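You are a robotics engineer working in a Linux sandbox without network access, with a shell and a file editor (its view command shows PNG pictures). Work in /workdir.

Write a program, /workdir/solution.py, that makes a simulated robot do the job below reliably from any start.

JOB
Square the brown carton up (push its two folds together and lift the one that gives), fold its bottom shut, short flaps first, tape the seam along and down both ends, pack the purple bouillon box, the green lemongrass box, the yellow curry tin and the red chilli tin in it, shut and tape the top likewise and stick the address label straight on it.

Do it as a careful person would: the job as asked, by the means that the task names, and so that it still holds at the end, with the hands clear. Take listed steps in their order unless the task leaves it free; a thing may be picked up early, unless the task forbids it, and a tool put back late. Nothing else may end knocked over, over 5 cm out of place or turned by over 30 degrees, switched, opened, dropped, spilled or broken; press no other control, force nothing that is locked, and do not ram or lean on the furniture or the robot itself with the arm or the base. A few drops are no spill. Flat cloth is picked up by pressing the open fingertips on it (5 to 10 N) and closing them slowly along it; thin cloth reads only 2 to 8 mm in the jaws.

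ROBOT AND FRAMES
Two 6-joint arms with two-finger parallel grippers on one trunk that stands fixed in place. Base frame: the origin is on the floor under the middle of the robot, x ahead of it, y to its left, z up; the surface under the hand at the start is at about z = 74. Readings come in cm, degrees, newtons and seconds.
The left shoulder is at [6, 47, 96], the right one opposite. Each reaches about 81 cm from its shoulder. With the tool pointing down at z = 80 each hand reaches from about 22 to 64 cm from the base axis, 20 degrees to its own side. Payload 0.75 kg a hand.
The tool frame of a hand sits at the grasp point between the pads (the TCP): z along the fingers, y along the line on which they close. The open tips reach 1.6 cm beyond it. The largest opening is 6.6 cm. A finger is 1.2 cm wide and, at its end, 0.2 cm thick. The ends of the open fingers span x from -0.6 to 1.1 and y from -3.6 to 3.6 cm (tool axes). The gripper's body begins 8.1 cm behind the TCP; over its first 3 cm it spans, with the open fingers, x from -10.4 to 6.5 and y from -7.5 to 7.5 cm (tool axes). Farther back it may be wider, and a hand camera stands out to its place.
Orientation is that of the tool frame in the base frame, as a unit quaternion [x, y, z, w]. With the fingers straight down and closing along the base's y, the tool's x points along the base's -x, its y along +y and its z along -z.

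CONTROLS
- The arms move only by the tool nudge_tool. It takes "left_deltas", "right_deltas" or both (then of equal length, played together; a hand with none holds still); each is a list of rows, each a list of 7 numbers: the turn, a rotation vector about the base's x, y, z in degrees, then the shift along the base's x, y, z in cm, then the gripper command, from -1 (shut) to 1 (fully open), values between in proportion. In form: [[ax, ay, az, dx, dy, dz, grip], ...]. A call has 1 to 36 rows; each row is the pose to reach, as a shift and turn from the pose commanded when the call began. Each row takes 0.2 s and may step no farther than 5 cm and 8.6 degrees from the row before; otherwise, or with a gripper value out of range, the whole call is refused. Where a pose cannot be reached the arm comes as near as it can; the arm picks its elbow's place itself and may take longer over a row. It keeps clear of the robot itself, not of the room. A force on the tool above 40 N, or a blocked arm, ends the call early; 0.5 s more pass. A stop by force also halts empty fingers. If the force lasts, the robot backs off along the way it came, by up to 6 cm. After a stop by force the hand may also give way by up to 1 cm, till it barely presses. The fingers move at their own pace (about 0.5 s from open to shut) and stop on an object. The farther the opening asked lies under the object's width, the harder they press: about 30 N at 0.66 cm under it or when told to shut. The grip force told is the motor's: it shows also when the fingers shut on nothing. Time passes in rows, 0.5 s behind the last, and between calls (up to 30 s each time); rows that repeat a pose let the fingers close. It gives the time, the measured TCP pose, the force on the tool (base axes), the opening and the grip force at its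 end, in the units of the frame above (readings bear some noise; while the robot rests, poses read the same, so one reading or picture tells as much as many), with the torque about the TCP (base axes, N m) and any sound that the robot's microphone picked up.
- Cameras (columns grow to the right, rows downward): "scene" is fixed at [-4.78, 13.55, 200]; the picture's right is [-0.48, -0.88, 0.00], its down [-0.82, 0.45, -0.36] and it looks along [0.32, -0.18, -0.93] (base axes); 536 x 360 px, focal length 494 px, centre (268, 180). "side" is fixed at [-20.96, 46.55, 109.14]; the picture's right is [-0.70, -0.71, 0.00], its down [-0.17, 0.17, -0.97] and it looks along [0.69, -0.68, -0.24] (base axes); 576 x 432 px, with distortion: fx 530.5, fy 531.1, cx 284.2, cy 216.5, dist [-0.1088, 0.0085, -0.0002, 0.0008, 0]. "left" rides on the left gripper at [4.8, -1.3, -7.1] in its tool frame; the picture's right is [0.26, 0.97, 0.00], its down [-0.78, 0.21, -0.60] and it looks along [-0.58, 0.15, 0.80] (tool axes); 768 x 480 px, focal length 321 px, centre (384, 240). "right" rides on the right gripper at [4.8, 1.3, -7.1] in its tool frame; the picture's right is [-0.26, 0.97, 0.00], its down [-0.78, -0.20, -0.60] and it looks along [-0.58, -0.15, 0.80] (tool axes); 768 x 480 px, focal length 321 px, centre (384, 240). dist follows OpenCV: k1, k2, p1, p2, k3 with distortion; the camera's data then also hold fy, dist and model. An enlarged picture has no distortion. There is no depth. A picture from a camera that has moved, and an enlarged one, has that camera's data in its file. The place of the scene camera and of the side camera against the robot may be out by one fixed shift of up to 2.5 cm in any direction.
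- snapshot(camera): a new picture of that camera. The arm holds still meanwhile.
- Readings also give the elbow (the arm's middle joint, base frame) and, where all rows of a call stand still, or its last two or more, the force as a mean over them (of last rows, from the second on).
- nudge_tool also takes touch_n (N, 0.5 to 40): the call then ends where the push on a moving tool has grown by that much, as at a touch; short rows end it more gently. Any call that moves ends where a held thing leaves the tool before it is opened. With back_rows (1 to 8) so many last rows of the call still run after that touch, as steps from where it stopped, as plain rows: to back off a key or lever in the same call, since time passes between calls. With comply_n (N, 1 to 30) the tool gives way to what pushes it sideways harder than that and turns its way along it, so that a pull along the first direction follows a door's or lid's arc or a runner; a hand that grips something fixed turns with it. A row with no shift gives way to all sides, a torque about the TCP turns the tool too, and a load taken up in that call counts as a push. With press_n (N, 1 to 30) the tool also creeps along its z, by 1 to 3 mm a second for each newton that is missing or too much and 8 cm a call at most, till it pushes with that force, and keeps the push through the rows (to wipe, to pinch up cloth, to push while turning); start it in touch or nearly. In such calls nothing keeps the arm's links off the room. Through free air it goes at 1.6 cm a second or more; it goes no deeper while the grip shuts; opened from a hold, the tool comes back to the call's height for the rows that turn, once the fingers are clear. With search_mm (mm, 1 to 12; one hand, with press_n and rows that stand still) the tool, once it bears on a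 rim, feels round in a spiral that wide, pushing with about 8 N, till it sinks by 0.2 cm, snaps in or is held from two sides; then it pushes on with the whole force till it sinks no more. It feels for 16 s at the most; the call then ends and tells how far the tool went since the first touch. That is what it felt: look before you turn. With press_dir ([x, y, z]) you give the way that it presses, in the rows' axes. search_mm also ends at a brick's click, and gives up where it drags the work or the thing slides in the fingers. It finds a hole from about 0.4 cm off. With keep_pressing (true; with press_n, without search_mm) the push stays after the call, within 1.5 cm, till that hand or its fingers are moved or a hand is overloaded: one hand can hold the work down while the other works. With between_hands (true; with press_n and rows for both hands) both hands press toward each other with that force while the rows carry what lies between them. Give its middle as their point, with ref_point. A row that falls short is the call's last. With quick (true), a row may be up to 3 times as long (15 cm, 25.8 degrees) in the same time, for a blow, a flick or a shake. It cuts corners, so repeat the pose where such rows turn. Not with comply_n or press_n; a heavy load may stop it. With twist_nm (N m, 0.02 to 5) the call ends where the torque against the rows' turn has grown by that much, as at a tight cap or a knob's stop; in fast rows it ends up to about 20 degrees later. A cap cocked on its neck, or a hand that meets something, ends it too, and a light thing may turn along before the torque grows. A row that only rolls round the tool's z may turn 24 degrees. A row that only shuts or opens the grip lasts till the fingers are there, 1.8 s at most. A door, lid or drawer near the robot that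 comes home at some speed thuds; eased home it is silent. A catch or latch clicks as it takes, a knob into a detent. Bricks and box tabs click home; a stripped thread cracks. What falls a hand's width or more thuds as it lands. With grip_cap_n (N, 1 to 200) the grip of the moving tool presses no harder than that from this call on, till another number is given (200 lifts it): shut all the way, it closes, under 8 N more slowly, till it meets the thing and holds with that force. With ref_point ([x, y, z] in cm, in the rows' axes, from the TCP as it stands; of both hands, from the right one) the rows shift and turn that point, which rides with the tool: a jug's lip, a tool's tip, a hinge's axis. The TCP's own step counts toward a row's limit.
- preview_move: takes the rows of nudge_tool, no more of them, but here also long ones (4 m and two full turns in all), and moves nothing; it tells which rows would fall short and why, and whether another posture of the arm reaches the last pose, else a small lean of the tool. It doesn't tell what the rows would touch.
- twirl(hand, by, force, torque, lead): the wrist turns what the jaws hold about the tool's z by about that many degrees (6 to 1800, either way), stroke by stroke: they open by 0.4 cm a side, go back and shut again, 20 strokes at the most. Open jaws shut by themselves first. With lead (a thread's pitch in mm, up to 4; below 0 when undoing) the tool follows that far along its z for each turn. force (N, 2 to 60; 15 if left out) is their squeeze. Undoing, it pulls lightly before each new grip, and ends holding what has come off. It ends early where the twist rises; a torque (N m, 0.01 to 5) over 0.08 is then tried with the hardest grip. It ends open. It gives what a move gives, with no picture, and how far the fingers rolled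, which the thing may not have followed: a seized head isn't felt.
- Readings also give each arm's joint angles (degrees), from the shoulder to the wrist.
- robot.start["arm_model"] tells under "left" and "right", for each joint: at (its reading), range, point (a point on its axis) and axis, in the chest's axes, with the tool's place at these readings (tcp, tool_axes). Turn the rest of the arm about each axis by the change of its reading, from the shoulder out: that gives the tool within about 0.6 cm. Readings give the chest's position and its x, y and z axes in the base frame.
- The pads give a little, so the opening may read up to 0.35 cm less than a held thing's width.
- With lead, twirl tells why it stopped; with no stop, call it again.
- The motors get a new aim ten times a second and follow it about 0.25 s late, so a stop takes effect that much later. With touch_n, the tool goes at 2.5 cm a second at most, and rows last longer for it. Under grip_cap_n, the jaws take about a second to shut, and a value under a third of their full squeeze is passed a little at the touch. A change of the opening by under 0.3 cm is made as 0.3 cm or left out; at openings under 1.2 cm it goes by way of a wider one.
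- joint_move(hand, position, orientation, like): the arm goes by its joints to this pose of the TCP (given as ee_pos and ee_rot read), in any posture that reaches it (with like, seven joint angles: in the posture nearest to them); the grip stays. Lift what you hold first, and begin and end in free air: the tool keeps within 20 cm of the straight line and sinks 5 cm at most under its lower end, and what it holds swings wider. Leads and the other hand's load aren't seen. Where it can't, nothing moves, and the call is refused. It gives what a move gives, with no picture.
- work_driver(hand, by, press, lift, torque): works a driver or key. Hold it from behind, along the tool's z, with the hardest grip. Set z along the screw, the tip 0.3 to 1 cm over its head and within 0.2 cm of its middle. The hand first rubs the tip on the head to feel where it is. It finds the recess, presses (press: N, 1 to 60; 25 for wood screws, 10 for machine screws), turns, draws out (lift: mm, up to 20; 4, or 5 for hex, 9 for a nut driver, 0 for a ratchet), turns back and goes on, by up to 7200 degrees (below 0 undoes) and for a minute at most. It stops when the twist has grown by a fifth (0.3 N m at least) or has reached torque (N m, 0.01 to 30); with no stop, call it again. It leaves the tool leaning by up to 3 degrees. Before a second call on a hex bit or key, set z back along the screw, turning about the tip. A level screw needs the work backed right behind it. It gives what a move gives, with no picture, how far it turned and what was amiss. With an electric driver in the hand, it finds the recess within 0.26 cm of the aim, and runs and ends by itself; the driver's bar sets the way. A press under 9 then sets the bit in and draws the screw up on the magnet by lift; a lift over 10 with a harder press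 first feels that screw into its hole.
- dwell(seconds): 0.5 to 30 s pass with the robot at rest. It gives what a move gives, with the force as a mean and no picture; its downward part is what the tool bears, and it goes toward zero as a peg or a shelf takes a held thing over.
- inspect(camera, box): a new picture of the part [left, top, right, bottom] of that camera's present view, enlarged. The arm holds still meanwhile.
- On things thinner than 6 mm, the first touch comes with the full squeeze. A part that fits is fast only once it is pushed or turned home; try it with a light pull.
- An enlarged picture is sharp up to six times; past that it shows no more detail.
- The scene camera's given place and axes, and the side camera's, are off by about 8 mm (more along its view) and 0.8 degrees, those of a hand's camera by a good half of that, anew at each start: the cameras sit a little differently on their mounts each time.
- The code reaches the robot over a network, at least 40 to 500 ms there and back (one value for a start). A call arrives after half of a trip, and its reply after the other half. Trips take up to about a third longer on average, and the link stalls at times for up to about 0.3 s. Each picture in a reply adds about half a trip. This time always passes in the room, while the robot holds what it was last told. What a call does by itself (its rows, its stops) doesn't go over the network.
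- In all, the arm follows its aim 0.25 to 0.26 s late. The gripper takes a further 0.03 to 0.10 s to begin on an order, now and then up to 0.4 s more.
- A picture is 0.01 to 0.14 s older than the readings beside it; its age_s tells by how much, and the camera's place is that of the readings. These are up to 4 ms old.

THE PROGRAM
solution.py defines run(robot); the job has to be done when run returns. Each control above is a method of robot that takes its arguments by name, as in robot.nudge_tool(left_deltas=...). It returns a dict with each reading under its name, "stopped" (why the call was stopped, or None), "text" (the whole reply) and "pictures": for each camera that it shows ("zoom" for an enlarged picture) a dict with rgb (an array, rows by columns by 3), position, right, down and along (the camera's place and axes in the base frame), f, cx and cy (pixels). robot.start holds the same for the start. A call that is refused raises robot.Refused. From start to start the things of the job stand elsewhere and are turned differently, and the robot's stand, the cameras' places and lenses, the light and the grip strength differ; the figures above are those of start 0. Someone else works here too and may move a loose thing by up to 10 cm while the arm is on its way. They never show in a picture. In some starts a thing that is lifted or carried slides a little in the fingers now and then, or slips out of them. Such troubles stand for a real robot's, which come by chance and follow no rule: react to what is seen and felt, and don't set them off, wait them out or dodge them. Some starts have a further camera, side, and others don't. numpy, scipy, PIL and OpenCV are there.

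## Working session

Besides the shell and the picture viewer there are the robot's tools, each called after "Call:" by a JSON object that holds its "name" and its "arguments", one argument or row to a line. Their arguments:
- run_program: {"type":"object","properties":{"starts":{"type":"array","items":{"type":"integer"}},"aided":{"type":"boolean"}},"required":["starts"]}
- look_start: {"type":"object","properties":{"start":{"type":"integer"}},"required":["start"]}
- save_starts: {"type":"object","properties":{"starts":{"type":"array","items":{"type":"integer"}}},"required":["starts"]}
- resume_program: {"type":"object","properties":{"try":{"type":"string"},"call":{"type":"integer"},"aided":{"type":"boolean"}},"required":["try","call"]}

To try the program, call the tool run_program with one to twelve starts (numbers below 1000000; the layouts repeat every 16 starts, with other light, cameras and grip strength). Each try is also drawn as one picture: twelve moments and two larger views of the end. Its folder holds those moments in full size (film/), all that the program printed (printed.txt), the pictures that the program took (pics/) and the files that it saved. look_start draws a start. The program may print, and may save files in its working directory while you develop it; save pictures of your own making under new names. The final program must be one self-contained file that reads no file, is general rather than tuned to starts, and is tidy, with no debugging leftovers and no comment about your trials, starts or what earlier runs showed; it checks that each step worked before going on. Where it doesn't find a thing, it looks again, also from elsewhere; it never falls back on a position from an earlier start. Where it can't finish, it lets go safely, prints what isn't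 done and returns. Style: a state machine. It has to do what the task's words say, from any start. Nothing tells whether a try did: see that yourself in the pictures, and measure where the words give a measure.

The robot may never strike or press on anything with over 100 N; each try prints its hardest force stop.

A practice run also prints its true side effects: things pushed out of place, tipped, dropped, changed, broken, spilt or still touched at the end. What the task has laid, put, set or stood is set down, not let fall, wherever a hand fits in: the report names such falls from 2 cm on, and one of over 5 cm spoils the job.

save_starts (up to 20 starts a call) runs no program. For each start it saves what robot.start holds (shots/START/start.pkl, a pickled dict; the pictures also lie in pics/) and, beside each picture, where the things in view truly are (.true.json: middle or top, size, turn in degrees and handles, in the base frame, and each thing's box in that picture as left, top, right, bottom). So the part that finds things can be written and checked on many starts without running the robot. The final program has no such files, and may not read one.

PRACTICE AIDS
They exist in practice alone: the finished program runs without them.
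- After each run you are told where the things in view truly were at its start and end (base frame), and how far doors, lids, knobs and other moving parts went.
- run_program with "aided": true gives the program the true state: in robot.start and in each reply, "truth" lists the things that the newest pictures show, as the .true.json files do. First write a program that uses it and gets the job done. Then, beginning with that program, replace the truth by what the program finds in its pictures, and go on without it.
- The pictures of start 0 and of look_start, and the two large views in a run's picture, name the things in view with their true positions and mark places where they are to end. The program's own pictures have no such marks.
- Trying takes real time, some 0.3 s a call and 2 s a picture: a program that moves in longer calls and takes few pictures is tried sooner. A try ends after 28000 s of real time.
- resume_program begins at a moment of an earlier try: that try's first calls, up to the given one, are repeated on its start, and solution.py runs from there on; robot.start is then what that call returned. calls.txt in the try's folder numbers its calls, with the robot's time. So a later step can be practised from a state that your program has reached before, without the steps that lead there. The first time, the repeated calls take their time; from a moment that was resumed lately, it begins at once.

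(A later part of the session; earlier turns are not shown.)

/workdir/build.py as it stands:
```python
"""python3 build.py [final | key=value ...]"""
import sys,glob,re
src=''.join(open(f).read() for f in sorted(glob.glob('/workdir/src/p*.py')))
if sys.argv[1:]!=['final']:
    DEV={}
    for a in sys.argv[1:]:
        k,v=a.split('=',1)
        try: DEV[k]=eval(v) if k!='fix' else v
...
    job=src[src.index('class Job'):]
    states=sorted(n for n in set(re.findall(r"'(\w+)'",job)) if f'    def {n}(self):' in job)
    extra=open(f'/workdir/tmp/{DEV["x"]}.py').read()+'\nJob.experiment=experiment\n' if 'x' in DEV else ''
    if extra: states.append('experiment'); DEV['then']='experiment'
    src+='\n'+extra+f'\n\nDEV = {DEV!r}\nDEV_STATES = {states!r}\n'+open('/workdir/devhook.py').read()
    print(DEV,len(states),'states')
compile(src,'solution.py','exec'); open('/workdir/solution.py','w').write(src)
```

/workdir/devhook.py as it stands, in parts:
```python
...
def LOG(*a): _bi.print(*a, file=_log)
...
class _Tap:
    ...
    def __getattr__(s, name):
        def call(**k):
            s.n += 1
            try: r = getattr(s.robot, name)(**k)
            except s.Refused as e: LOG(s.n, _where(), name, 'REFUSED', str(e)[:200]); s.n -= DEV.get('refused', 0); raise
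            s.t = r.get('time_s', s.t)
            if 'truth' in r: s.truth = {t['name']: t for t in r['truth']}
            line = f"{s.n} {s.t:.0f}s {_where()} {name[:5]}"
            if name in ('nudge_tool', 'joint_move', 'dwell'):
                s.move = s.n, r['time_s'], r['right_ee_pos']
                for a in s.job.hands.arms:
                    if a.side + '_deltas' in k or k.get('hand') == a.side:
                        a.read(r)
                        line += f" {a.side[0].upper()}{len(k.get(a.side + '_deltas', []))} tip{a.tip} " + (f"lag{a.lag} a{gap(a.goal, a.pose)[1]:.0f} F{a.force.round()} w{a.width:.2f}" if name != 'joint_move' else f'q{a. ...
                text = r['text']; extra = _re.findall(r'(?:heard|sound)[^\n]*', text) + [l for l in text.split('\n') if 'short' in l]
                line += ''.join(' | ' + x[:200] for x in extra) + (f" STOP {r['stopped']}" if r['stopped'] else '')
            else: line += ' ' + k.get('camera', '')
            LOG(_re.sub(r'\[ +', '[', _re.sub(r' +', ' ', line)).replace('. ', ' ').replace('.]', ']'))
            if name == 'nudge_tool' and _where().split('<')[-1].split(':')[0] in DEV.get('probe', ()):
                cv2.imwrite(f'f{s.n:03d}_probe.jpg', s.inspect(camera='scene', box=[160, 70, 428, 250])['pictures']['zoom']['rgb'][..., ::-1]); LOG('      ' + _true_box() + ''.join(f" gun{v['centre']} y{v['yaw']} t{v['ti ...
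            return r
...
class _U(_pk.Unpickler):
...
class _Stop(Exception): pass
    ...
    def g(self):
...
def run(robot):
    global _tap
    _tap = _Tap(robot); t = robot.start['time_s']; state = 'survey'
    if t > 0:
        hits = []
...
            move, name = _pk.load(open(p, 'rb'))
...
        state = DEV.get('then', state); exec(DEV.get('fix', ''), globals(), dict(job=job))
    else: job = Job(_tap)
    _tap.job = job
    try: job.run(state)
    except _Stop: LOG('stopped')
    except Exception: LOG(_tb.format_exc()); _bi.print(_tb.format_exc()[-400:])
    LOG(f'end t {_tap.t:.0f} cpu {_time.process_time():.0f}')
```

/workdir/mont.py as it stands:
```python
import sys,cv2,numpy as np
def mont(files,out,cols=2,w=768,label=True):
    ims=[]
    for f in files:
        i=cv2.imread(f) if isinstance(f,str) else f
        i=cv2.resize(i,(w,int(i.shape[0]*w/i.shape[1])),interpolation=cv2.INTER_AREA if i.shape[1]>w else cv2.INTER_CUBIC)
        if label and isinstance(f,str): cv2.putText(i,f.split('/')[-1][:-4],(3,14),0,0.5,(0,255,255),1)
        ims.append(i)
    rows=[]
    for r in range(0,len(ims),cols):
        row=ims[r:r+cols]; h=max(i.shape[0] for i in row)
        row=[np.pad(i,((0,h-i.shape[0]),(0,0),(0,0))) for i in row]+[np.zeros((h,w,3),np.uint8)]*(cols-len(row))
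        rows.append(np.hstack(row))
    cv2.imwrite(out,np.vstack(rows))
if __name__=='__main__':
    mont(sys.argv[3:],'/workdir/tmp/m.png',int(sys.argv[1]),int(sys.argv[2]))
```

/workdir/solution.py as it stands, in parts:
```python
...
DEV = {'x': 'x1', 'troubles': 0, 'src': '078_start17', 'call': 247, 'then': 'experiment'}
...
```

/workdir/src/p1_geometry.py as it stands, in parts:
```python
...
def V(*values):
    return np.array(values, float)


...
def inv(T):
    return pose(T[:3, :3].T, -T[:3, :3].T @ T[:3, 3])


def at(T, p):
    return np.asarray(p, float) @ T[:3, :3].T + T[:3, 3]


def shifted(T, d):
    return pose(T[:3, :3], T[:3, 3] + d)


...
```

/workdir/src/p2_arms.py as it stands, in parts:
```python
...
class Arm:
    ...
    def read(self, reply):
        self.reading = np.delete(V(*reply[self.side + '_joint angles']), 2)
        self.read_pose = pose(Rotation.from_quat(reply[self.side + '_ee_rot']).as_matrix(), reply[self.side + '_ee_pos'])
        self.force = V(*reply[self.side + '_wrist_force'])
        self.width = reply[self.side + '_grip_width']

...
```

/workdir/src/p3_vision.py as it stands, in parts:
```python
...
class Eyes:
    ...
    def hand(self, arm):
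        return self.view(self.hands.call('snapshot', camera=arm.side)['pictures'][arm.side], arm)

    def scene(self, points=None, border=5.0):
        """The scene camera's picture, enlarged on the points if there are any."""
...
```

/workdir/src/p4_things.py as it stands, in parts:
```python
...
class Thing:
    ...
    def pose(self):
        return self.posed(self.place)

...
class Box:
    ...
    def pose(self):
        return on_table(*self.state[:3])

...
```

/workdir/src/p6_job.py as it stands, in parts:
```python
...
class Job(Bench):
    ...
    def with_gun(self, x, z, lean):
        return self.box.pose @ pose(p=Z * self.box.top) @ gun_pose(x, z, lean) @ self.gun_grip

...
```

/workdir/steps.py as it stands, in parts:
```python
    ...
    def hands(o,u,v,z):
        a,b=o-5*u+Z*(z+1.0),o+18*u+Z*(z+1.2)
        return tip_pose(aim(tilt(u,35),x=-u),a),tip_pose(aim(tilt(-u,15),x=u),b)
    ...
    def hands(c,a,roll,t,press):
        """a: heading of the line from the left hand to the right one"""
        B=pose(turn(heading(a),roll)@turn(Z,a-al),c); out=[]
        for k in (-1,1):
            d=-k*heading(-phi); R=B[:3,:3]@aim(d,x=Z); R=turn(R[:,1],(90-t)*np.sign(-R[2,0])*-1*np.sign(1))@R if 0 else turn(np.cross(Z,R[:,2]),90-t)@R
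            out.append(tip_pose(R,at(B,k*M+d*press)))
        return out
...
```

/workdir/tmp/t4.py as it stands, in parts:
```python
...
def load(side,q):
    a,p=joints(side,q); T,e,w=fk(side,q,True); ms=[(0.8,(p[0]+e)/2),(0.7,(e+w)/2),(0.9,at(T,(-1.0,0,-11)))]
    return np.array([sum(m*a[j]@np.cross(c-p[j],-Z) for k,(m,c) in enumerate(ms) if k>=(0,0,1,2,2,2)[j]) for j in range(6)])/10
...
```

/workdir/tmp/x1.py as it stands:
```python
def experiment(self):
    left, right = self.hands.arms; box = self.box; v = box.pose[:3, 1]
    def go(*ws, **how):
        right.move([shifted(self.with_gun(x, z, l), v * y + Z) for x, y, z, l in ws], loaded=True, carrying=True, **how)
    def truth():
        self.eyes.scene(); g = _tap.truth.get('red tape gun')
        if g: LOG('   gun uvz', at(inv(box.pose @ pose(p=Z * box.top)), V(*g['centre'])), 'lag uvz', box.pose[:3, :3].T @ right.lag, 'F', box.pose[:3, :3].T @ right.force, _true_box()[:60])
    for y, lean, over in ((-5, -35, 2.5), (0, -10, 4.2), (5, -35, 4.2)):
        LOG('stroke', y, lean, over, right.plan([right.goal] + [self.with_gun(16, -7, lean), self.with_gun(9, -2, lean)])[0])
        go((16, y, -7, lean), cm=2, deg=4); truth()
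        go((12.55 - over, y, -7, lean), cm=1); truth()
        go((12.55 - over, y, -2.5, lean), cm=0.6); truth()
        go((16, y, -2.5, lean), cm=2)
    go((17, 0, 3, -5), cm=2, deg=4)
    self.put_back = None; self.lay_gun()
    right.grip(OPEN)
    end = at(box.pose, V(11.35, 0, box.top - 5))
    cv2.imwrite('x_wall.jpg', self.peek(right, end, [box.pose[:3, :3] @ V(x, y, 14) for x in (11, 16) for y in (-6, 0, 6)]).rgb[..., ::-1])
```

Call:
{"name": "resume_program", "arguments": {
  "try": "078_start17",
  "call": 247,
  "aided": true
}}

```text
start 17: the program crashed; ended at 328 s after 0 calls; force stops 0; side effects: kit carton back bottom is still touched; kit carton front bottom is still touched; kit gun is still touched; picture: runs/079_start17/film.png
truly, at the start (base frame, cm): brown carton middle [32.6, -17.5, 74.2], turned -98.0 degrees; purple bouillon box middle [30.4, 2.6, 75.6], turned 13.0 degrees; brown carton inside top [28.1, -16.8, 81.8], turned -98.0 degrees; green lemongrass box middle [33.7, 12.2, 75.7], turned -3.0 degrees; yellow curry tin middle [43.0, 2.7, 75.9], turned -91.0 degrees; red chilli tin middle [45.0, 14.2, 75.8], turned 139.0 degrees; address label middle [57.8, 9.5, 81.5], turned -85.0 degrees; blue toothpick holder middle [26.2, 28.5, 76.9], turned -90.0 degrees; black pepper shaker middle [33.4, 31.5, 76.8], turned -90.0 degrees; brown carton left wall middle [33.0, -14.0, 74.8], turned to 2.0 degrees (shut 90.0, open 0.0); brown carton left bottom flap middle [24.6, -12.8, 74.8], turned to 0.0 degrees (shut 90.0, open 0.0); brown carton left top flap middle [41.4, -15.1, 74.8], turned to 0.0 degrees (shut 90.0, open 0.0); brown carton front bottom flap middle [23.7, -16.2, 74.2], turned to 0.0 degrees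 (shut 90.0, open 0.0); brown carton front top flap middle [41.4, -18.7, 74.2], turned to 0.0 degrees (shut 90.0, open 0.0); brown carton back wall middle [30.5, -32.3, 75.1], turned to 178.0 degrees (shut 90.0, open 0.0); small sherry glass middle [26.2, 35.5, 76.8], turned -90.0 degrees
truly, at the end (base frame, cm): brown carton middle [35.6, -21.0, 86.6], turned -41.0 degrees; purple bouillon box middle [29.6, 3.5, 75.6], turned 15.0 degrees; brown carton inside top [40.7, -15.2, 91.1], turned -41.0 degrees; green lemongrass box middle [33.7, 12.2, 75.7], turned -3.0 degrees; yellow curry tin middle [44.4, 4.6, 75.9], turned -91.0 degrees; red chilli tin middle [45.0, 14.2, 75.8], turned 139.0 degrees; address label middle [57.8, 9.5, 81.5], turned -85.0 degrees; brown carton left bottom flap middle [35.2, -10.7, 91.3], turned to 90.1 degrees (shut 90.0, open 0.0); brown carton front bottom flap middle [38.1, -18.1, 91.7], turned to 90.3 degrees (shut 90.0, open 0.0); brown carton back bottom flap middle [43.7, -12.7, 91.7], turned to 90.3 degrees (shut 90.0, open 0.0); brown carton left wall middle [32.5, -8.1, 86.6], turned to 87.4 degrees (shut 90.0, open 0.0); brown carton back wall middle [46.2, -9.8, 86.6], turned to 92.6 degrees (shut 90.0, open 0.0); brown carton right bottom flap middle [46.6, -20.1, 91.1], turned to 93.7 degrees (shut 90.0, open 0.0); red tape gun middle [58.7, -31.2, 107.4], turned 174.0 degrees; brown carton left top flap middle [32.4, -8.0, 78.2], turned to -1.2 degrees (shut 90.0, open 0.0); brown carton front top flap middle [35.8, -20.8, 77.8], turned to 2.9 degrees (shut 90.0, open 0.0)
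truly, parts that move: brown carton left wall turns from 90 (shut) to 0 (open) degrees: 2 at the start, 2 to 135 on the way, 87.4 at the end; brown carton left bottom flap turns from 90 (shut) to 0 (open) degrees: 0 at the start, 0 to 154.8 on the way, 90.1 at the end; brown carton left top flap turns from 90 (shut) to 0 (open) degrees: 0 at the start, -2.7 to 0 on the way, -1.2 at the end; brown carton front bottom flap turns from 90 (shut) to 0 (open) degrees: 0 at the start, 0 to 90.3 on the way, 90.3 at the end; brown carton front top flap turns from 90 (shut) to 0 (open) degrees: 0 at the start, 0 to 7.4 on the way, 2.9 at the end; brown carton back wall turns from 90 (shut) to 0 (open) degrees: 178 at the start, 45 to 178 on the way, 92.6 at the end; brown carton back bottom flap turns from 90 (shut) to 0 (open) degrees: 0 at the start, -14.9 to 90.3 on the way, 90.3 at the end; brown carton back top flap turns from 90 (shut) to 0 (open) degrees: 0 at the start, -1.3 to 1.7 on the way, -0 at the end
Traceback (most recent call last):
  File "solution.py", line 2012, in run
    h = open(hits[-1], 'rb'); _tap.move, state = _pk.load(h); job = _U(h).load(); _tap.n = _tap.move[0]; job.troubled = 0; LOG('resumed', hits[-1])
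             ~~~~^^^^
IndexError: list index out of range
```

```bash
cd /workdir && python3 - <<'EOF'
s=open('devhook.py').read()
i=s.index("        hits = []"); j=s.index("        state = DEV.get('then'")
s=s[:i]+'''        hits = []
        for p in sorted(_glob.glob(f'/workdir/runs/{DEV["src"]}*/job_*.pkl'), key=lambda p: -_os.path.getmtime(p)):
            move, name = _pk.load(open(p, 'rb'))
            if move[0] == DEV['call'] and DEV.get('state', name) == name: hits.append(p)
        h = open(hits[-1], 'rb'); _tap.move, state = _pk.load(h); job = _U(h).load(); _tap.n = _tap.move[0]; job.troubled = 0; LOG('resumed', hits[-1], np.subtract(_tap.move[2], robot.start['right_ee_pos']))
        for a in job.hands.arms: a.read(robot.start)
'''+s[j:]
open('devhook.py','w').write(s)
s=open('build.py').read()
s=s.replace("except NameError: DEV[k]=v","except (NameError,SyntaxError): DEV[k]=v")
open('build.py','w').write(s)
EOF
python3 build.py x=x1 troubles=0 src=078_start17 call=247
```

```text
{'x': 'x1', 'troubles': 0, 'src': '078_start17', 'call': 247, 'then': 'experiment'} 19 states
```

Call:
{"name": "resume_program", "arguments": {
  "try": "078_start17",
  "call": 247,
  "aided": true
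}}

```text
start 17: the program ran to its end; ended at 366 s after 28 calls; force stops 0; side effects: kit carton back bottom is still touched; kit carton front bottom is still touched; kit gun is still touched; picture: runs/080_start17/film.png
truly, at the start (base frame, cm): brown carton middle [32.6, -17.5, 74.2], turned -98.0 degrees; purple bouillon box middle [30.4, 2.6, 75.6], turned 13.0 degrees; brown carton inside top [28.1, -16.8, 81.8], turned -98.0 degrees; green lemongrass box middle [33.7, 12.2, 75.7], turned -3.0 degrees; yellow curry tin middle [43.0, 2.7, 75.9], turned -91.0 degrees; red chilli tin middle [45.0, 14.2, 75.8], turned 139.0 degrees; address label middle [57.8, 9.5, 81.5], turned -85.0 degrees; blue toothpick holder middle [26.2, 28.5, 76.9], turned -90.0 degrees; black pepper shaker middle [33.4, 31.5, 76.8], turned -90.0 degrees; brown carton left wall middle [33.0, -14.0, 74.8], turned to 2.0 degrees (shut 90.0, open 0.0); brown carton left bottom flap middle [24.6, -12.8, 74.8], turned to 0.0 degrees (shut 90.0, open 0.0); brown carton left top flap middle [41.4, -15.1, 74.8], turned to 0.0 degrees (shut 90.0, open 0.0); brown carton front bottom flap middle [23.7, -16.2, 74.2], turned to 0.0 degrees (shut 90.0, open 0.0); brown carton front top flap middle [41.4, -18.7, 74.2], turned to 0.0 degrees (shut 90.0, open 0.0); brown carton back wall middle [30.5, -32.3, 75.1], turned to 178.0 degrees (shut 90.0, open 0.0); small sherry glass middle [26.2, 35.5, 76.8], turned -90.0 degrees
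truly, at the end (base frame, cm): brown carton middle [35.6, -20.9, 86.6], turned -41.0 degrees; purple bouillon box middle [29.6, 3.5, 75.6], turned 15.0 degrees; brown carton inside top [40.7, -15.1, 91.1], turned -41.0 degrees; green lemongrass box middle [33.7, 12.2, 75.7], turned -3.0 degrees; yellow curry tin middle [44.4, 4.6, 75.9], turned -91.0 degrees; red chilli tin middle [45.0, 14.2, 75.8], turned 139.0 degrees; address label middle [57.8, 9.5, 81.5], turned -85.0 degrees; brown carton left bottom flap middle [35.2, -10.6, 91.3], turned to 89.6 degrees (shut 90.0, open 0.0); brown carton front bottom flap middle [38.1, -18.0, 91.9], turned to 86.9 degrees (shut 90.0, open 0.0); brown carton back bottom flap middle [43.7, -12.6, 91.9], turned to 87.3 degrees (shut 90.0, open 0.0); brown carton left wall middle [32.5, -8.0, 86.6], turned to 87.4 degrees (shut 90.0, open 0.0); brown carton back wall middle [46.2, -9.7, 86.6], turned to 92.6 degrees (shut 90.0, open 0.0); brown carton right bottom flap middle [46.6, -20.0, 91.1], turned to 93.7 degrees (shut 90.0, open 0.0); red tape gun middle [62.7, -52.9, 96.7], turned -3.0 degrees; brown carton left top flap middle [32.4, -7.9, 78.2], turned to -1.2 degrees (shut 90.0, open 0.0); brown carton right wall middle [49.4, -22.7, 86.6], turned to 87.4 degrees (shut 90.0, open 0.0)
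truly, parts that move: brown carton left wall turns from 90 (shut) to 0 (open) degrees: 2 at the start, 2 to 87.4 on the way, 87.4 at the end; brown carton left bottom flap turns from 90 (shut) to 0 (open) degrees: 0 at the start, 0 to 90.6 on the way, 89.6 at the end; brown carton left top flap turns from 90 (shut) to 0 (open) degrees: 0 at the start, -1.2 to 0 on the way, -1.2 at the end; brown carton front bottom flap turns from 90 (shut) to 0 (open) degrees: 0 at the start, 0 to 90.3 on the way, 86.9 at the end; brown carton front top flap turns from 90 (shut) to 0 (open) degrees: 0 at the start, 0 to 0 on the way, 0 at the end; brown carton back wall turns from 90 (shut) to 0 (open) degrees: 178 at the start, 92.6 to 178 on the way, 92.6 at the end; brown carton back bottom flap turns from 90 (shut) to 0 (open) degrees: 90.3 at the start, 87.3 to 90.4 on the way, 87.3 at the end; brown carton right bottom flap turns from 90 (shut) to 0 (open) degrees: 93.7 at the start, 93.7 to 93.7 on the way, 93.7 at the end
experiment stopped in row 22 (right hand): the arm was blocked; the commanded pose is now the measured one
```

```bash
cd /workdir && ls -d runs/08*; cat runs/080*/log.txt | grep -v "inspe\|snaps" | cut -c1-200 | sed 's/go:[0-9]*<experiment:[0-9]*//' | head -50
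```

```text
runs/080_start17
resumed /workdir/runs/078_start17/job_326.3_tape.pkl [ 0. -0.  0.]
== experiment at call 247 t 0 cpu 0
stroke -5 -35 2.5 -9.640624076641542
248 330s  nudge R11 tip[63.3 -39.5 104.2] lag[-0.1 0.4 0.9] a1 F[-15 2 -7] w2.16
   gun uvz [28.4 -5.5  2. ] lag uvz [-0.3  0.2  0.9] F [-12.9  -8.3  -7.4] truth front[ 35.6 -21.   86.6] yaw -41.0 tilt 90 mid[ 40.9 -
250 332s  nudge R7 tip[58.8 -36.6 103.9] lag[-0.2 1.3 1.2] a2 F[16 -5 -2] w2.21
   gun uvz [23.6 -5.9  1.4] lag uvz [-1.   0.8  1.2] F [15.7  6.9 -2. ] truth front[ 35.6 -21.   86.6] yaw -41.0 tilt 90 mid[ 40.9 -
252 335s  nudge R9 tip[58.8 -36.1 108.7] lag[-0.2 0.8 0.9] a2 F[-11 -0 -9] w2.21
   gun uvz [23.5 -5.5  6.2] lag uvz [-0.7  0.5  0.9] F [-8.5 -7.4 -9.1] truth front[ 35.6 -21.   86.6] yaw -41.0 tilt 90 mid[ 40.9 -
254 336s  nudge R4 tip[62.2 -39.4 108 ] lag[0.9 0.3 1.6] a1 F[-7 1 -6] w2.21
stroke 0 -10 4.2 -9.640624076641544
255 339s  nudge R8 tip[59 -29 108.8] lag[0 -0.1 1.4] a2 F[15 1 0] w2.19
   gun uvz [22.9 -0.1  5.7] lag uvz [ 0.  -0.   1.4] F [11.  10.8  0.2] truth front[ 35.6 -21.   86.6] yaw -41.0 tilt 90 mid[ 40.9 -
257 341s  nudge R9 tip[53.9 -25.7 109.3] lag[-0.7 1.4 0.9] a3 F[14 0 -0] w2.23
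   gun uvz [18.1 -0.7  6.2] lag uvz [-1.5  0.7  0.9] F [10.3  8.9 -0.1] truth front[ 35.6 -20.9  86.6] yaw -41.0 tilt 90 mid[ 40.9 -
259 344s  nudge R9 tip[53.8 -25.5 113.9] lag[-0.6 1.3 0.8] a3 F[-7 -5 -10] w2.23
   gun uvz [18.1 -0.5 10.8] lag uvz [-1.3  0.6  0.8] F [-2.2 -8.  -9.9] truth front[ 35.6 -20.9  86.6] yaw -41.0 tilt 90 mid[ 40.9 -
261 345s  nudge R5 tip[59.2 -29.6 113.9] lag[-0.2 0.5 0.8] a1 F[-12 -0 -11] w2.19
stroke 5 -35 4.2 -9.640624076641542
262 348s  nudge R9 tip[65.2 -31.7 102.6] lag[4.3 0.2 2.5] a1 F[-0 1 -2] w2.19
   gun uvz [24.8  2.   0. ] lag uvz [3.2 3.  2.5] F [-0.7  0.2 -2.4] truth front[ 35.6 -20.9  86.6] yaw -41.0 tilt 90 mid[ 40.9 -
264 351s  nudge R9 tip[64.5 -28.4 103.5] lag[-0.8 1.8 1.6] a2 F[21 -2 -1] w2.30
   gun uvz [23.5  4.5  0.5] lag uvz [-1.8  0.9  1.6] F [18.  11.9 -1.2] truth front[ 35.6 -20.9  86.6] yaw -41.0 tilt 90 mid[ 40.9 -
266 353s  nudge R9 tip[63.7 -28.8 107.8] lag[0.1 2.2 1.8] a3 F[8 -2 -8] w2.32
   gun uvz [23.   3.7  4.5] lag uvz [-1.3  1.8  1.8] F [ 7.5  3.7 -8. ] truth front[ 35.6 -20.9  86.6] yaw -41.0 tilt 90 mid[ 40.9 -
268 355s  nudge R5 tip[63.8 -31.7 105.7] lag[5.8 0.3 3.9] a1 F[-5 1 -4] w2.28
269 358s  nudge R10 tip[58.4 -28.3 119.9] lag[-0.2 -0.1 0.8] a1 F[-6 -1 -16] w2.19
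270 359s lay_gun:1651<experiment:1888 nudge R36 tip[58.4 -28.4 119.5] lag[-14.1 -25.4 -3.9] a174 F[-7 -2 -16] w2.19 | right hand out of reach, approached as far as the arm can: row 1 (row 1: joint 3 a
271 360s lay_gun:1651<experiment:1888 nudge R12 tip[55 -33.6 119.8] lag[-15 -20.9 -16.1] a103 F[1 1 -5] w2.19 | right hand out of reach, approached as far as the arm can: row 4 (row 4: the arm is stre
272 365s lay_gun:1652<experiment:1888 nudge R36 tip[55.9 -54.2 106.4] lag[-25.7 -0.2 -18.8] a15 F[-2 1 -4] w2.16 | right hand out of reach, approached as far as the arm can: row 21 (row 21: joint 6 at
    experiment:1888 lay_gun:1652 move:326 move:439 play:422
      truth front[ 35.6 -20.9  86.6] yaw -41.0 tilt 90 mid[ 40.9 -15.3  86.6] lbf90 fbf87 bbf87 lw87 bw93 rbf94 ltf-1 rw87
!! experiment stopped in row 22 (right hand): the arm was blocked; the commanded pose is now the measured one
stopped
end t 365 cpu 1
```

```bash
cd /workdir && ls runs/080_start17/ runs/080_start17/film | tr '\n' ' '; python3 mont.py 3 600 runs/080_start17/*trouble* 
```

```text
runs/080_start17/: calls.txt f273_trouble_scene.jpg f274_trouble_left.jpg f275_trouble_right.jpg film film.png job_326.3_experiment.pkl log.txt pics printed.txt solution.py  runs/080_start17/film: 00_326s.png 01_330s.png 02_333s.png 03_335s.png 04_339s.png 05_341s.png 06_341s.png 07_344s.png 08_348s.png 09_351s.png 10_353s.png 11_366s.png 
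```

View /workdir/tmp/m.png

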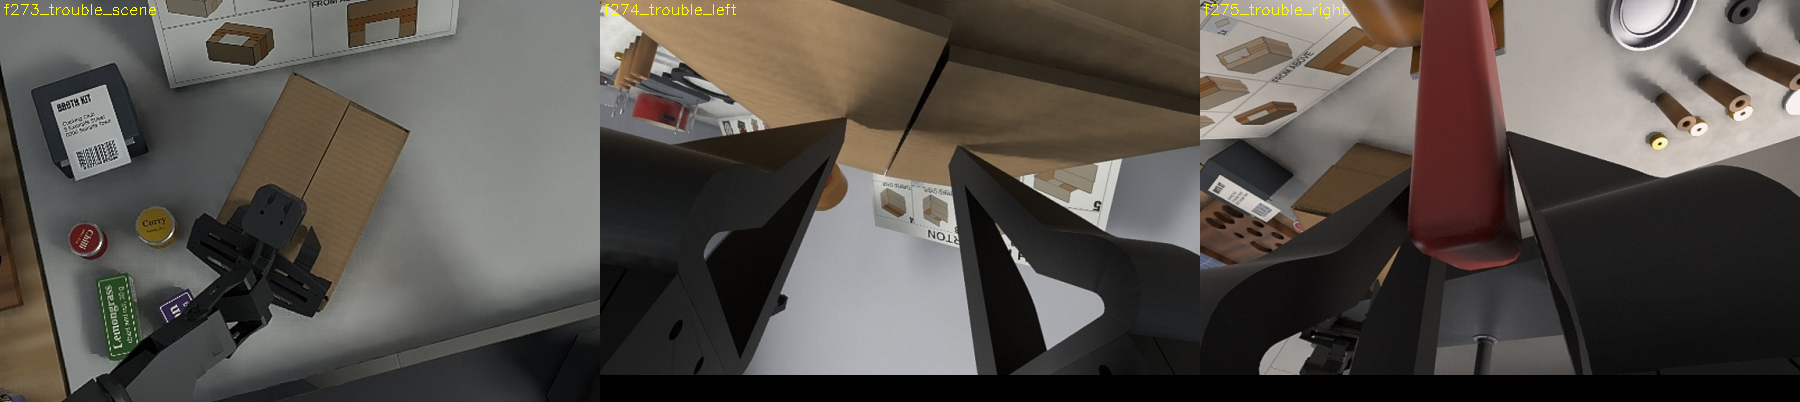

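```bash
cd /workdir && cat > tmp/x1.py <<'EOF'
def experiment(self):
    left, right = self.hands.arms; box = self.box; v = box.pose[:3, 1]
    def go(*ws, **how):
        right.move([shifted(self.with_gun(x, z, l), v * y + Z) for x, y, z, l in ws], loaded=True, carrying=True, **how)
    def truth():
        self.eyes.scene(); g = _tap.truth.get('red tape gun')
        if g: LOG('   gun uvz', at(inv(box.pose @ pose(p=Z * box.top)), V(*g['centre'])), 'lag uvz', box.pose[:3, :3].T @ right.lag, 'F', box.pose[:3, :3].T @ right.force, 'M', box.pose[:3, :3].T @ _tap.last['right_moment'] * 100)
    for k, (y, lean, over) in enumerate(((0, -10, 4.2), (0, -22, 4.5), (0, -5, 6.5))):
        LOG('stroke', y, lean, over)
        go((15, y, -7.5, lean), cm=2, deg=4); go((13.5, y, -7.5, lean), cm=1); truth()
        go((12.55 - over, y, -7.5, lean), cm=1); truth()
        go((12.55 - over, y, -1.5, lean), cm=0.6); truth()
        go((15, y, -1.5, lean), cm=2)
        go((17, -6, -8, 0), (18, -15, -12, 0), cm=2, deg=4)
        cv2.imwrite(f'x_wall{k}.jpg', self.eyes.hand(right).rgb[..., ::-1])
        go((17, -6, -8, 0), cm=2)
EOF
sed -i "s/            s.t = r.get('time_s', s.t)/            s.t = r.get('time_s', s.t)\n            if 'right_moment' in r: s.last = r/" devhook.py; python3 build.py x=x1 troubles=0 src=078_start17 call=247
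```

```text
{'x': 'x1', 'troubles': 0, 'src': '078_start17', 'call': 247, 'then': 'experiment'} 19 states
```

Call:
{"name": "resume_program", "arguments": {
  "try": "078_start17",
  "call": 247,
  "aided": true
}}

```text
start 17: the program ran to its end; ended at 354 s after 23 calls; force stops 1, the hardest at 53 N; side effects: kit carton back bottom is still touched; kit carton front bottom is still touched; kit gun is still touched; picture: runs/081_start17/film.png
truly, at the start (base frame, cm): brown carton middle [32.6, -17.5, 74.2], turned -98.0 degrees; purple bouillon box middle [30.4, 2.6, 75.6], turned 13.0 degrees; brown carton inside top [28.1, -16.8, 81.8], turned -98.0 degrees; green lemongrass box middle [33.7, 12.2, 75.7], turned -3.0 degrees; yellow curry tin middle [43.0, 2.7, 75.9], turned -91.0 degrees; red chilli tin middle [45.0, 14.2, 75.8], turned 139.0 degrees; address label middle [57.8, 9.5, 81.5], turned -85.0 degrees; blue toothpick holder middle [26.2, 28.5, 76.9], turned -90.0 degrees; black pepper shaker middle [33.4, 31.5, 76.8], turned -90.0 degrees; brown carton left wall middle [33.0, -14.0, 74.8], turned to 2.0 degrees (shut 90.0, open 0.0); brown carton left bottom flap middle [24.6, -12.8, 74.8], turned to 0.0 degrees (shut 90.0, open 0.0); brown carton left top flap middle [41.4, -15.1, 74.8], turned to 0.0 degrees (shut 90.0, open 0.0); brown carton front bottom flap middle [23.7, -16.2, 74.2], turned to 0.0 degrees (shut 90.0, open 0.0); brown carton front top flap middle [41.4, -18.7, 74.2], turned to 0.0 degrees (shut 90.0, open 0.0); brown carton back wall middle [30.5, -32.3, 75.1], turned to 178.0 degrees (shut 90.0, open 0.0); small sherry glass middle [26.2, 35.5, 76.8], turned -90.0 degrees
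truly, at the end (base frame, cm): brown carton middle [35.7, -20.9, 86.6], turned -41.0 degrees; purple bouillon box middle [29.6, 3.5, 75.6], turned 15.0 degrees; brown carton inside top [40.7, -15.1, 91.1], turned -41.0 degrees; green lemongrass box middle [33.7, 12.2, 75.7], turned -3.0 degrees; yellow curry tin middle [44.4, 4.6, 75.9], turned -91.0 degrees; red chilli tin middle [45.0, 14.2, 75.8], turned 139.0 degrees; address label middle [57.8, 9.5, 81.5], turned -85.0 degrees; brown carton left bottom flap middle [35.3, -10.6, 91.3], turned to 90.1 degrees (shut 90.0, open 0.0); brown carton front bottom flap middle [38.2, -18.1, 92.0], turned to 86.4 degrees (shut 90.0, open 0.0); brown carton back bottom flap middle [43.7, -12.6, 91.9], turned to 86.9 degrees (shut 90.0, open 0.0); brown carton left wall middle [32.5, -8.0, 86.6], turned to 87.4 degrees (shut 90.0, open 0.0); brown carton back wall middle [46.2, -9.8, 86.6], turned to 92.6 degrees (shut 90.0, open 0.0); brown carton right bottom flap middle [46.6, -20.1, 91.1], turned to 93.7 degrees (shut 90.0, open 0.0); red tape gun middle [59.6, -31.9, 94.5], turned 145.0 degrees; brown carton left top flap middle [32.4, -8.0, 78.2], turned to -1.2 degrees (shut 90.0, open 0.0); brown carton right wall middle [49.4, -22.7, 86.6], turned to 87.4 degrees (shut 90.0, open 0.0)
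truly, parts that move: brown carton left wall turns from 90 (shut) to 0 (open) degrees: 2 at the start, 2 to 87.4 on the way, 87.4 at the end; brown carton left bottom flap turns from 90 (shut) to 0 (open) degrees: 0 at the start, 0 to 90.1 on the way, 90.1 at the end; brown carton left top flap turns from 90 (shut) to 0 (open) degrees: 0 at the start, -1.2 to 0 on the way, -1.2 at the end; brown carton front bottom flap turns from 90 (shut) to 0 (open) degrees: 0 at the start, 0 to 90.3 on the way, 86.4 at the end; brown carton front top flap turns from 90 (shut) to 0 (open) degrees: 0 at the start, 0 to 0 on the way, 0 at the end; brown carton back wall turns from 90 (shut) to 0 (open) degrees: 178 at the start, 92.6 to 178 on the way, 92.6 at the end; brown carton back bottom flap turns from 90 (shut) to 0 (open) degrees: 90.3 at the start, 86.9 to 90.3 on the way, 86.9 at the end; brown carton right bottom flap turns from 90 (shut) to 0 (open) degrees: 93.7 at the start, 93.7 to 93.7 on the way, 93.7 at the end
experiment stopped in row 3 (right hand): the force on the tool passed its limit at 53 N (the readings are from after the stop); the commanded pose is now the measured one
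```

```bash
cd /workdir; cat runs/081*/log.txt | grep "stroke\|uvz\|heard\|STOP\|reach" | cut -c1-200 | sed 's/go:[0-9]*<experiment:[0-9]*//'; python3 mont.py 3 600 runs/081*/x_wall*
```

```text
stroke 0 -10 4.2
   gun uvz [20.2 -0.1  5.2] lag uvz [0.  0.1 1.2] F [ 9.4  9.6 -0.4] M [-6.  13.3 13. ]
   gun uvz [18.1 -0.5  5.4] lag uvz [-1.4  0.8  1. ] F [11.2  8.5 -1. ] M [-12. -65.  15.]
   gun uvz [18.1 -0.1 11.5] lag uvz [-1.4  0.6  0.9] F [ -2.6  -8.6 -11.6] M [ 21.  -77.8  -4. ]
stroke 0 -22 4.5
   gun uvz [23.1  0.3  3. ] lag uvz [-0.1  0.   1.4] F [12.9 11.6  0.1] M [-5.  -0.3 14. ]
   gun uvz [20.6 -0.1  3. ] lag uvz [-1.4  0.8  1.1] F [12.9  8.4 -0.9] M [ -7.9 -66.7  20. ]
   gun uvz [20.5  0.   9.4] lag uvz [-1.2  0.6  0.8] F [ -5.2  -8.4 -10.2] M [ 15.5 -75.9   0. ]
267 353s  nudge R12 tip[62.1 -31.8 105.5] lag[-15 -7.1 0.5] a23 F[1 1 -6] w2.21 STOP stopped in row 3 (right hand): the force on the tool passed its limit at 53 N (the readings 
```

View /workdir/tmp/m.png

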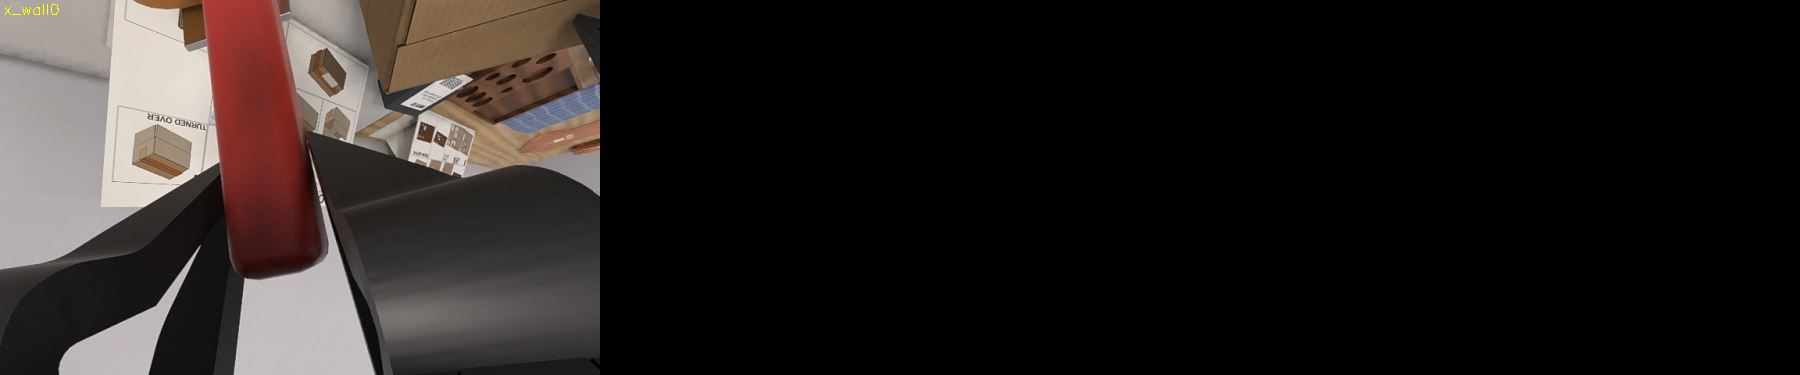

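```bash
cd /workdir && cat > tmp/x1.py <<'EOF'
def experiment(self):
    left, right = self.hands.arms; box = self.box; v = box.pose[:3, 1]
    def go(*ws, **how):
        right.move([shifted(self.with_gun(x, z, l), v * y + Z) for x, y, z, l in ws], loaded=True, carrying=True, **how)
    def truth():
        self.eyes.scene(); g = _tap.truth.get('red tape gun')
        if g: LOG('   gun uvz', at(inv(box.pose @ pose(p=Z * box.top)), V(*g['centre'])), 'lag uvz', box.pose[:3, :3].T @ right.lag, 'F', box.pose[:3, :3].T @ right.force, 'M', box.pose[:3, :3].T @ _tap.last['right_moment'] * 100, right.width)
    for k, (y, lean, over) in enumerate(((0.5, -14, 5.5), (0.8, -17, 7), (1, -20, 8.5), (1, -24, 10.5))):
        LOG('stroke', y, lean, over)
        go((14.5, 0, -6, -8), cm=2, deg=4); go((13.5, 0, -6, -8), cm=1); truth()
        go((12.55 - over, y, -6, lean), cm=1); truth()
        go((12.55 - over, y, -3, lean), cm=0.6); truth()
        go((15, 0, -3, -8), (15, 0, 3, 0), cm=2, deg=4)
        cv2.imwrite(f'x_wall{k}.jpg', self.eyes.hand(left).rgb[..., ::-1])
EOF
python3 build.py x=x1 troubles=0 src=078_start17 call=247
```

```text
{'x': 'x1', 'troubles': 0, 'src': '078_start17', 'call': 247, 'then': 'experiment'} 19 states
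```

Call:
{"name": "resume_program", "arguments": {
  "try": "078_start17",
  "call": 247,
  "aided": true
}}

```text
start 17: the program ran to its end; ended at 365 s after 36 calls; force stops 0; side effects: kit carton back bottom is still touched; kit carton front bottom is still touched; kit gun is still touched; picture: runs/082_start17/film.png
truly, at the start (base frame, cm): brown carton middle [32.6, -17.5, 74.2], turned -98.0 degrees; purple bouillon box middle [30.4, 2.6, 75.6], turned 13.0 degrees; brown carton inside top [28.1, -16.8, 81.8], turned -98.0 degrees; green lemongrass box middle [33.7, 12.2, 75.7], turned -3.0 degrees; yellow curry tin middle [43.0, 2.7, 75.9], turned -91.0 degrees; red chilli tin middle [45.0, 14.2, 75.8], turned 139.0 degrees; address label middle [57.8, 9.5, 81.5], turned -85.0 degrees; blue toothpick holder middle [26.2, 28.5, 76.9], turned -90.0 degrees; black pepper shaker middle [33.4, 31.5, 76.8], turned -90.0 degrees; brown carton left wall middle [33.0, -14.0, 74.8], turned to 2.0 degrees (shut 90.0, open 0.0); brown carton left bottom flap middle [24.6, -12.8, 74.8], turned to 0.0 degrees (shut 90.0, open 0.0); brown carton left top flap middle [41.4, -15.1, 74.8], turned to 0.0 degrees (shut 90.0, open 0.0); brown carton front bottom flap middle [23.7, -16.2, 74.2], turned to 0.0 degrees (shut 90.0, open 0.0); brown carton front top flap middle [41.4, -18.7, 74.2], turned to 0.0 degrees (shut 90.0, open 0.0); brown carton back wall middle [30.5, -32.3, 75.1], turned to 178.0 degrees (shut 90.0, open 0.0); small sherry glass middle [26.2, 35.5, 76.8], turned -90.0 degrees
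truly, at the end (base frame, cm): brown carton middle [33.5, -18.6, 86.6], turned -39.0 degrees; purple bouillon box middle [29.6, 3.5, 75.6], turned 15.0 degrees; brown carton inside top [38.3, -12.7, 91.1], turned -39.0 degrees; green lemongrass box middle [33.7, 12.2, 75.7], turned -3.0 degrees; yellow curry tin middle [44.4, 4.6, 75.9], turned -91.0 degrees; red chilli tin middle [45.0, 14.2, 75.8], turned 139.0 degrees; address label middle [57.8, 9.5, 81.5], turned -85.0 degrees; brown carton front bottom flap middle [35.9, -15.7, 91.7], turned to 90.3 degrees (shut 90.0, open 0.0); brown carton left bottom flap middle [32.8, -8.4, 91.3], turned to 90.5 degrees (shut 90.0, open 0.0); brown carton back bottom flap middle [41.3, -10.1, 91.7], turned to 90.4 degrees (shut 90.0, open 0.0); brown carton right bottom flap middle [44.4, -17.5, 91.1], turned to 93.7 degrees (shut 90.0, open 0.0); brown carton back wall middle [43.7, -7.2, 86.6], turned to 92.6 degrees (shut 90.0, open 0.0); brown carton left wall middle [30.0, -5.8, 86.6], turned to 87.4 degrees (shut 90.0, open 0.0); brown carton right wall middle [47.2, -20.0, 86.6], turned to 87.4 degrees (shut 90.0, open 0.0); red tape gun middle [56.3, -27.7, 108.1], turned 14.0 degrees; brown carton left top flap middle [29.9, -5.8, 78.2], turned to -1.2 degrees (shut 90.0, open 0.0)
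truly, parts that move: brown carton left wall turns from 90 (shut) to 0 (open) degrees: 2 at the start, 2 to 87.4 on the way, 87.4 at the end; brown carton left bottom flap turns from 90 (shut) to 0 (open) degrees: 0 at the start, 0 to 90.5 on the way, 90.5 at the end; brown carton left top flap turns from 90 (shut) to 0 (open) degrees: 0 at the start, -1.2 to 0 on the way, -1.2 at the end; brown carton front bottom flap turns from 90 (shut) to 0 (open) degrees: 0 at the start, 0 to 90.3 on the way, 90.3 at the end; brown carton front top flap turns from 90 (shut) to 0 (open) degrees: 0 at the start, 0 to 0 on the way, 0 at the end; brown carton back wall turns from 90 (shut) to 0 (open) degrees: 178 at the start, 92.6 to 178 on the way, 92.6 at the end; brown carton back bottom flap turns from 90 (shut) to 0 (open) degrees: 90.3 at the start, 90.3 to 90.4 on the way, 90.4 at the end; brown carton right bottom flap turns from 90 (shut) to 0 (open) degrees: 93.7 at the start, 93.7 to 93.7 on the way, 93.7 at the end
The carton is packed, taped and labelled.
```

```bash
cd /workdir && cat runs/082*/log.txt | grep "stroke\|uvz\|heard\|STOP\|reach" | cut -c1-200 | sed 's/go:[0-9]*<experiment:[0-9]*//'; python3 mont.py 4 450 runs/082*/x_wall*
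```

```text
stroke 0.5 -14 5.5
   gun uvz [19.7 -0.5  7.2] lag uvz [0.1 0.  1.1] F [8.8 9.5 0.1] M [-4.4 14.6 13. ] 2.16
   gun uvz [18.4 -0.5  6.5] lag uvz [-1.7  0.9  1.1] F [12.   9.3 -0.3] M [ -33.1 -103.6   14. ] 2.3
   gun uvz [18.4 -0.2  9.8] lag uvz [-1.7  0.7  0.8] F [ -2.4  -8.3 -11. ] M [ 27.4 -93.2  -3. ] 2.3
stroke 0.8 -17 7
   gun uvz [19.8  0.2  6.9] lag uvz [ 0.1 -0.   1.2] F [ 8.7 10.8  0.4] M [-8.4  9.9  7. ] 2.19
   gun uvz [18.7  0.1  5.7] lag uvz [-2.4  1.1  1. ] F [12.4 10.1  0. ] M [ -34.5 -145.4    2. ] 2.32
262 343s  nudge R6 tip[54.8 -25.9 112.3] lag[-1 2.2 0.9] a5 F[-4 -5 -10] w2.32 | heard: rip
   gun uvz [18.6  0.3  8.9] lag uvz [-2.2  1.   0.9] F [-0.2 -6.7 -9.9] M [  20.2 -143.7   -8. ] 2.32
stroke 1 -20 8.5
266 348s  nudge R7 tip[57.1 -27.8 110.7] lag[0.1 0.2 0.7] a1 F[0 -0 -1] w2.19 | heard: snap
   gun uvz [19.9  0.4  6.7] lag uvz [0.  0.1 1.2] F [ 9.7 11.  -0.4] M [-7.8 17.   9. ] 2.19
   gun uvz [17.5  0.7  5.2] lag uvz [-2.   1.   0.8] F [ 8.9  8.2 -2.9] M [   7.4 -144.   -16. ] 2.35
271 353s  nudge R6 tip[54.6 -25.2 111.9] lag[-0.9 1.9 0.7] a5 F[-6 -6 -9] w2.35 | heard: rip
   gun uvz [17.5  1.1  8.2] lag uvz [-1.9  0.9  0.7] F [-0.7 -7.9 -9.2] M [  20.9 -136.6  -13. ] 2.35
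stroke 1 -24 10.5
276 358s  nudge R2 tip[56.3 -26.9 110.3] lag[0.1 -0.1 1.2] a2 F[13 2 -0] w2.19 | heard: snap
   gun uvz [19.8  0.8  6.4] lag uvz [0.1 0.  1.2] F [ 9.1  9.6 -0.1] M [-9.  18.5 11. ] 2.19
   gun uvz [16.6  1.2  4. ] lag uvz [-2.   0.8  0.7] F [ 7.9  1.7 -1. ] M [  -5.8 -150.   -11. ] 2.44
   gun uvz [16.6  1.2  7. ] lag uvz [-2.   0.8  0.8] F [-2.4 -7.4 -9.5] M [  21.9 -133.2  -17. ] 2.44
```

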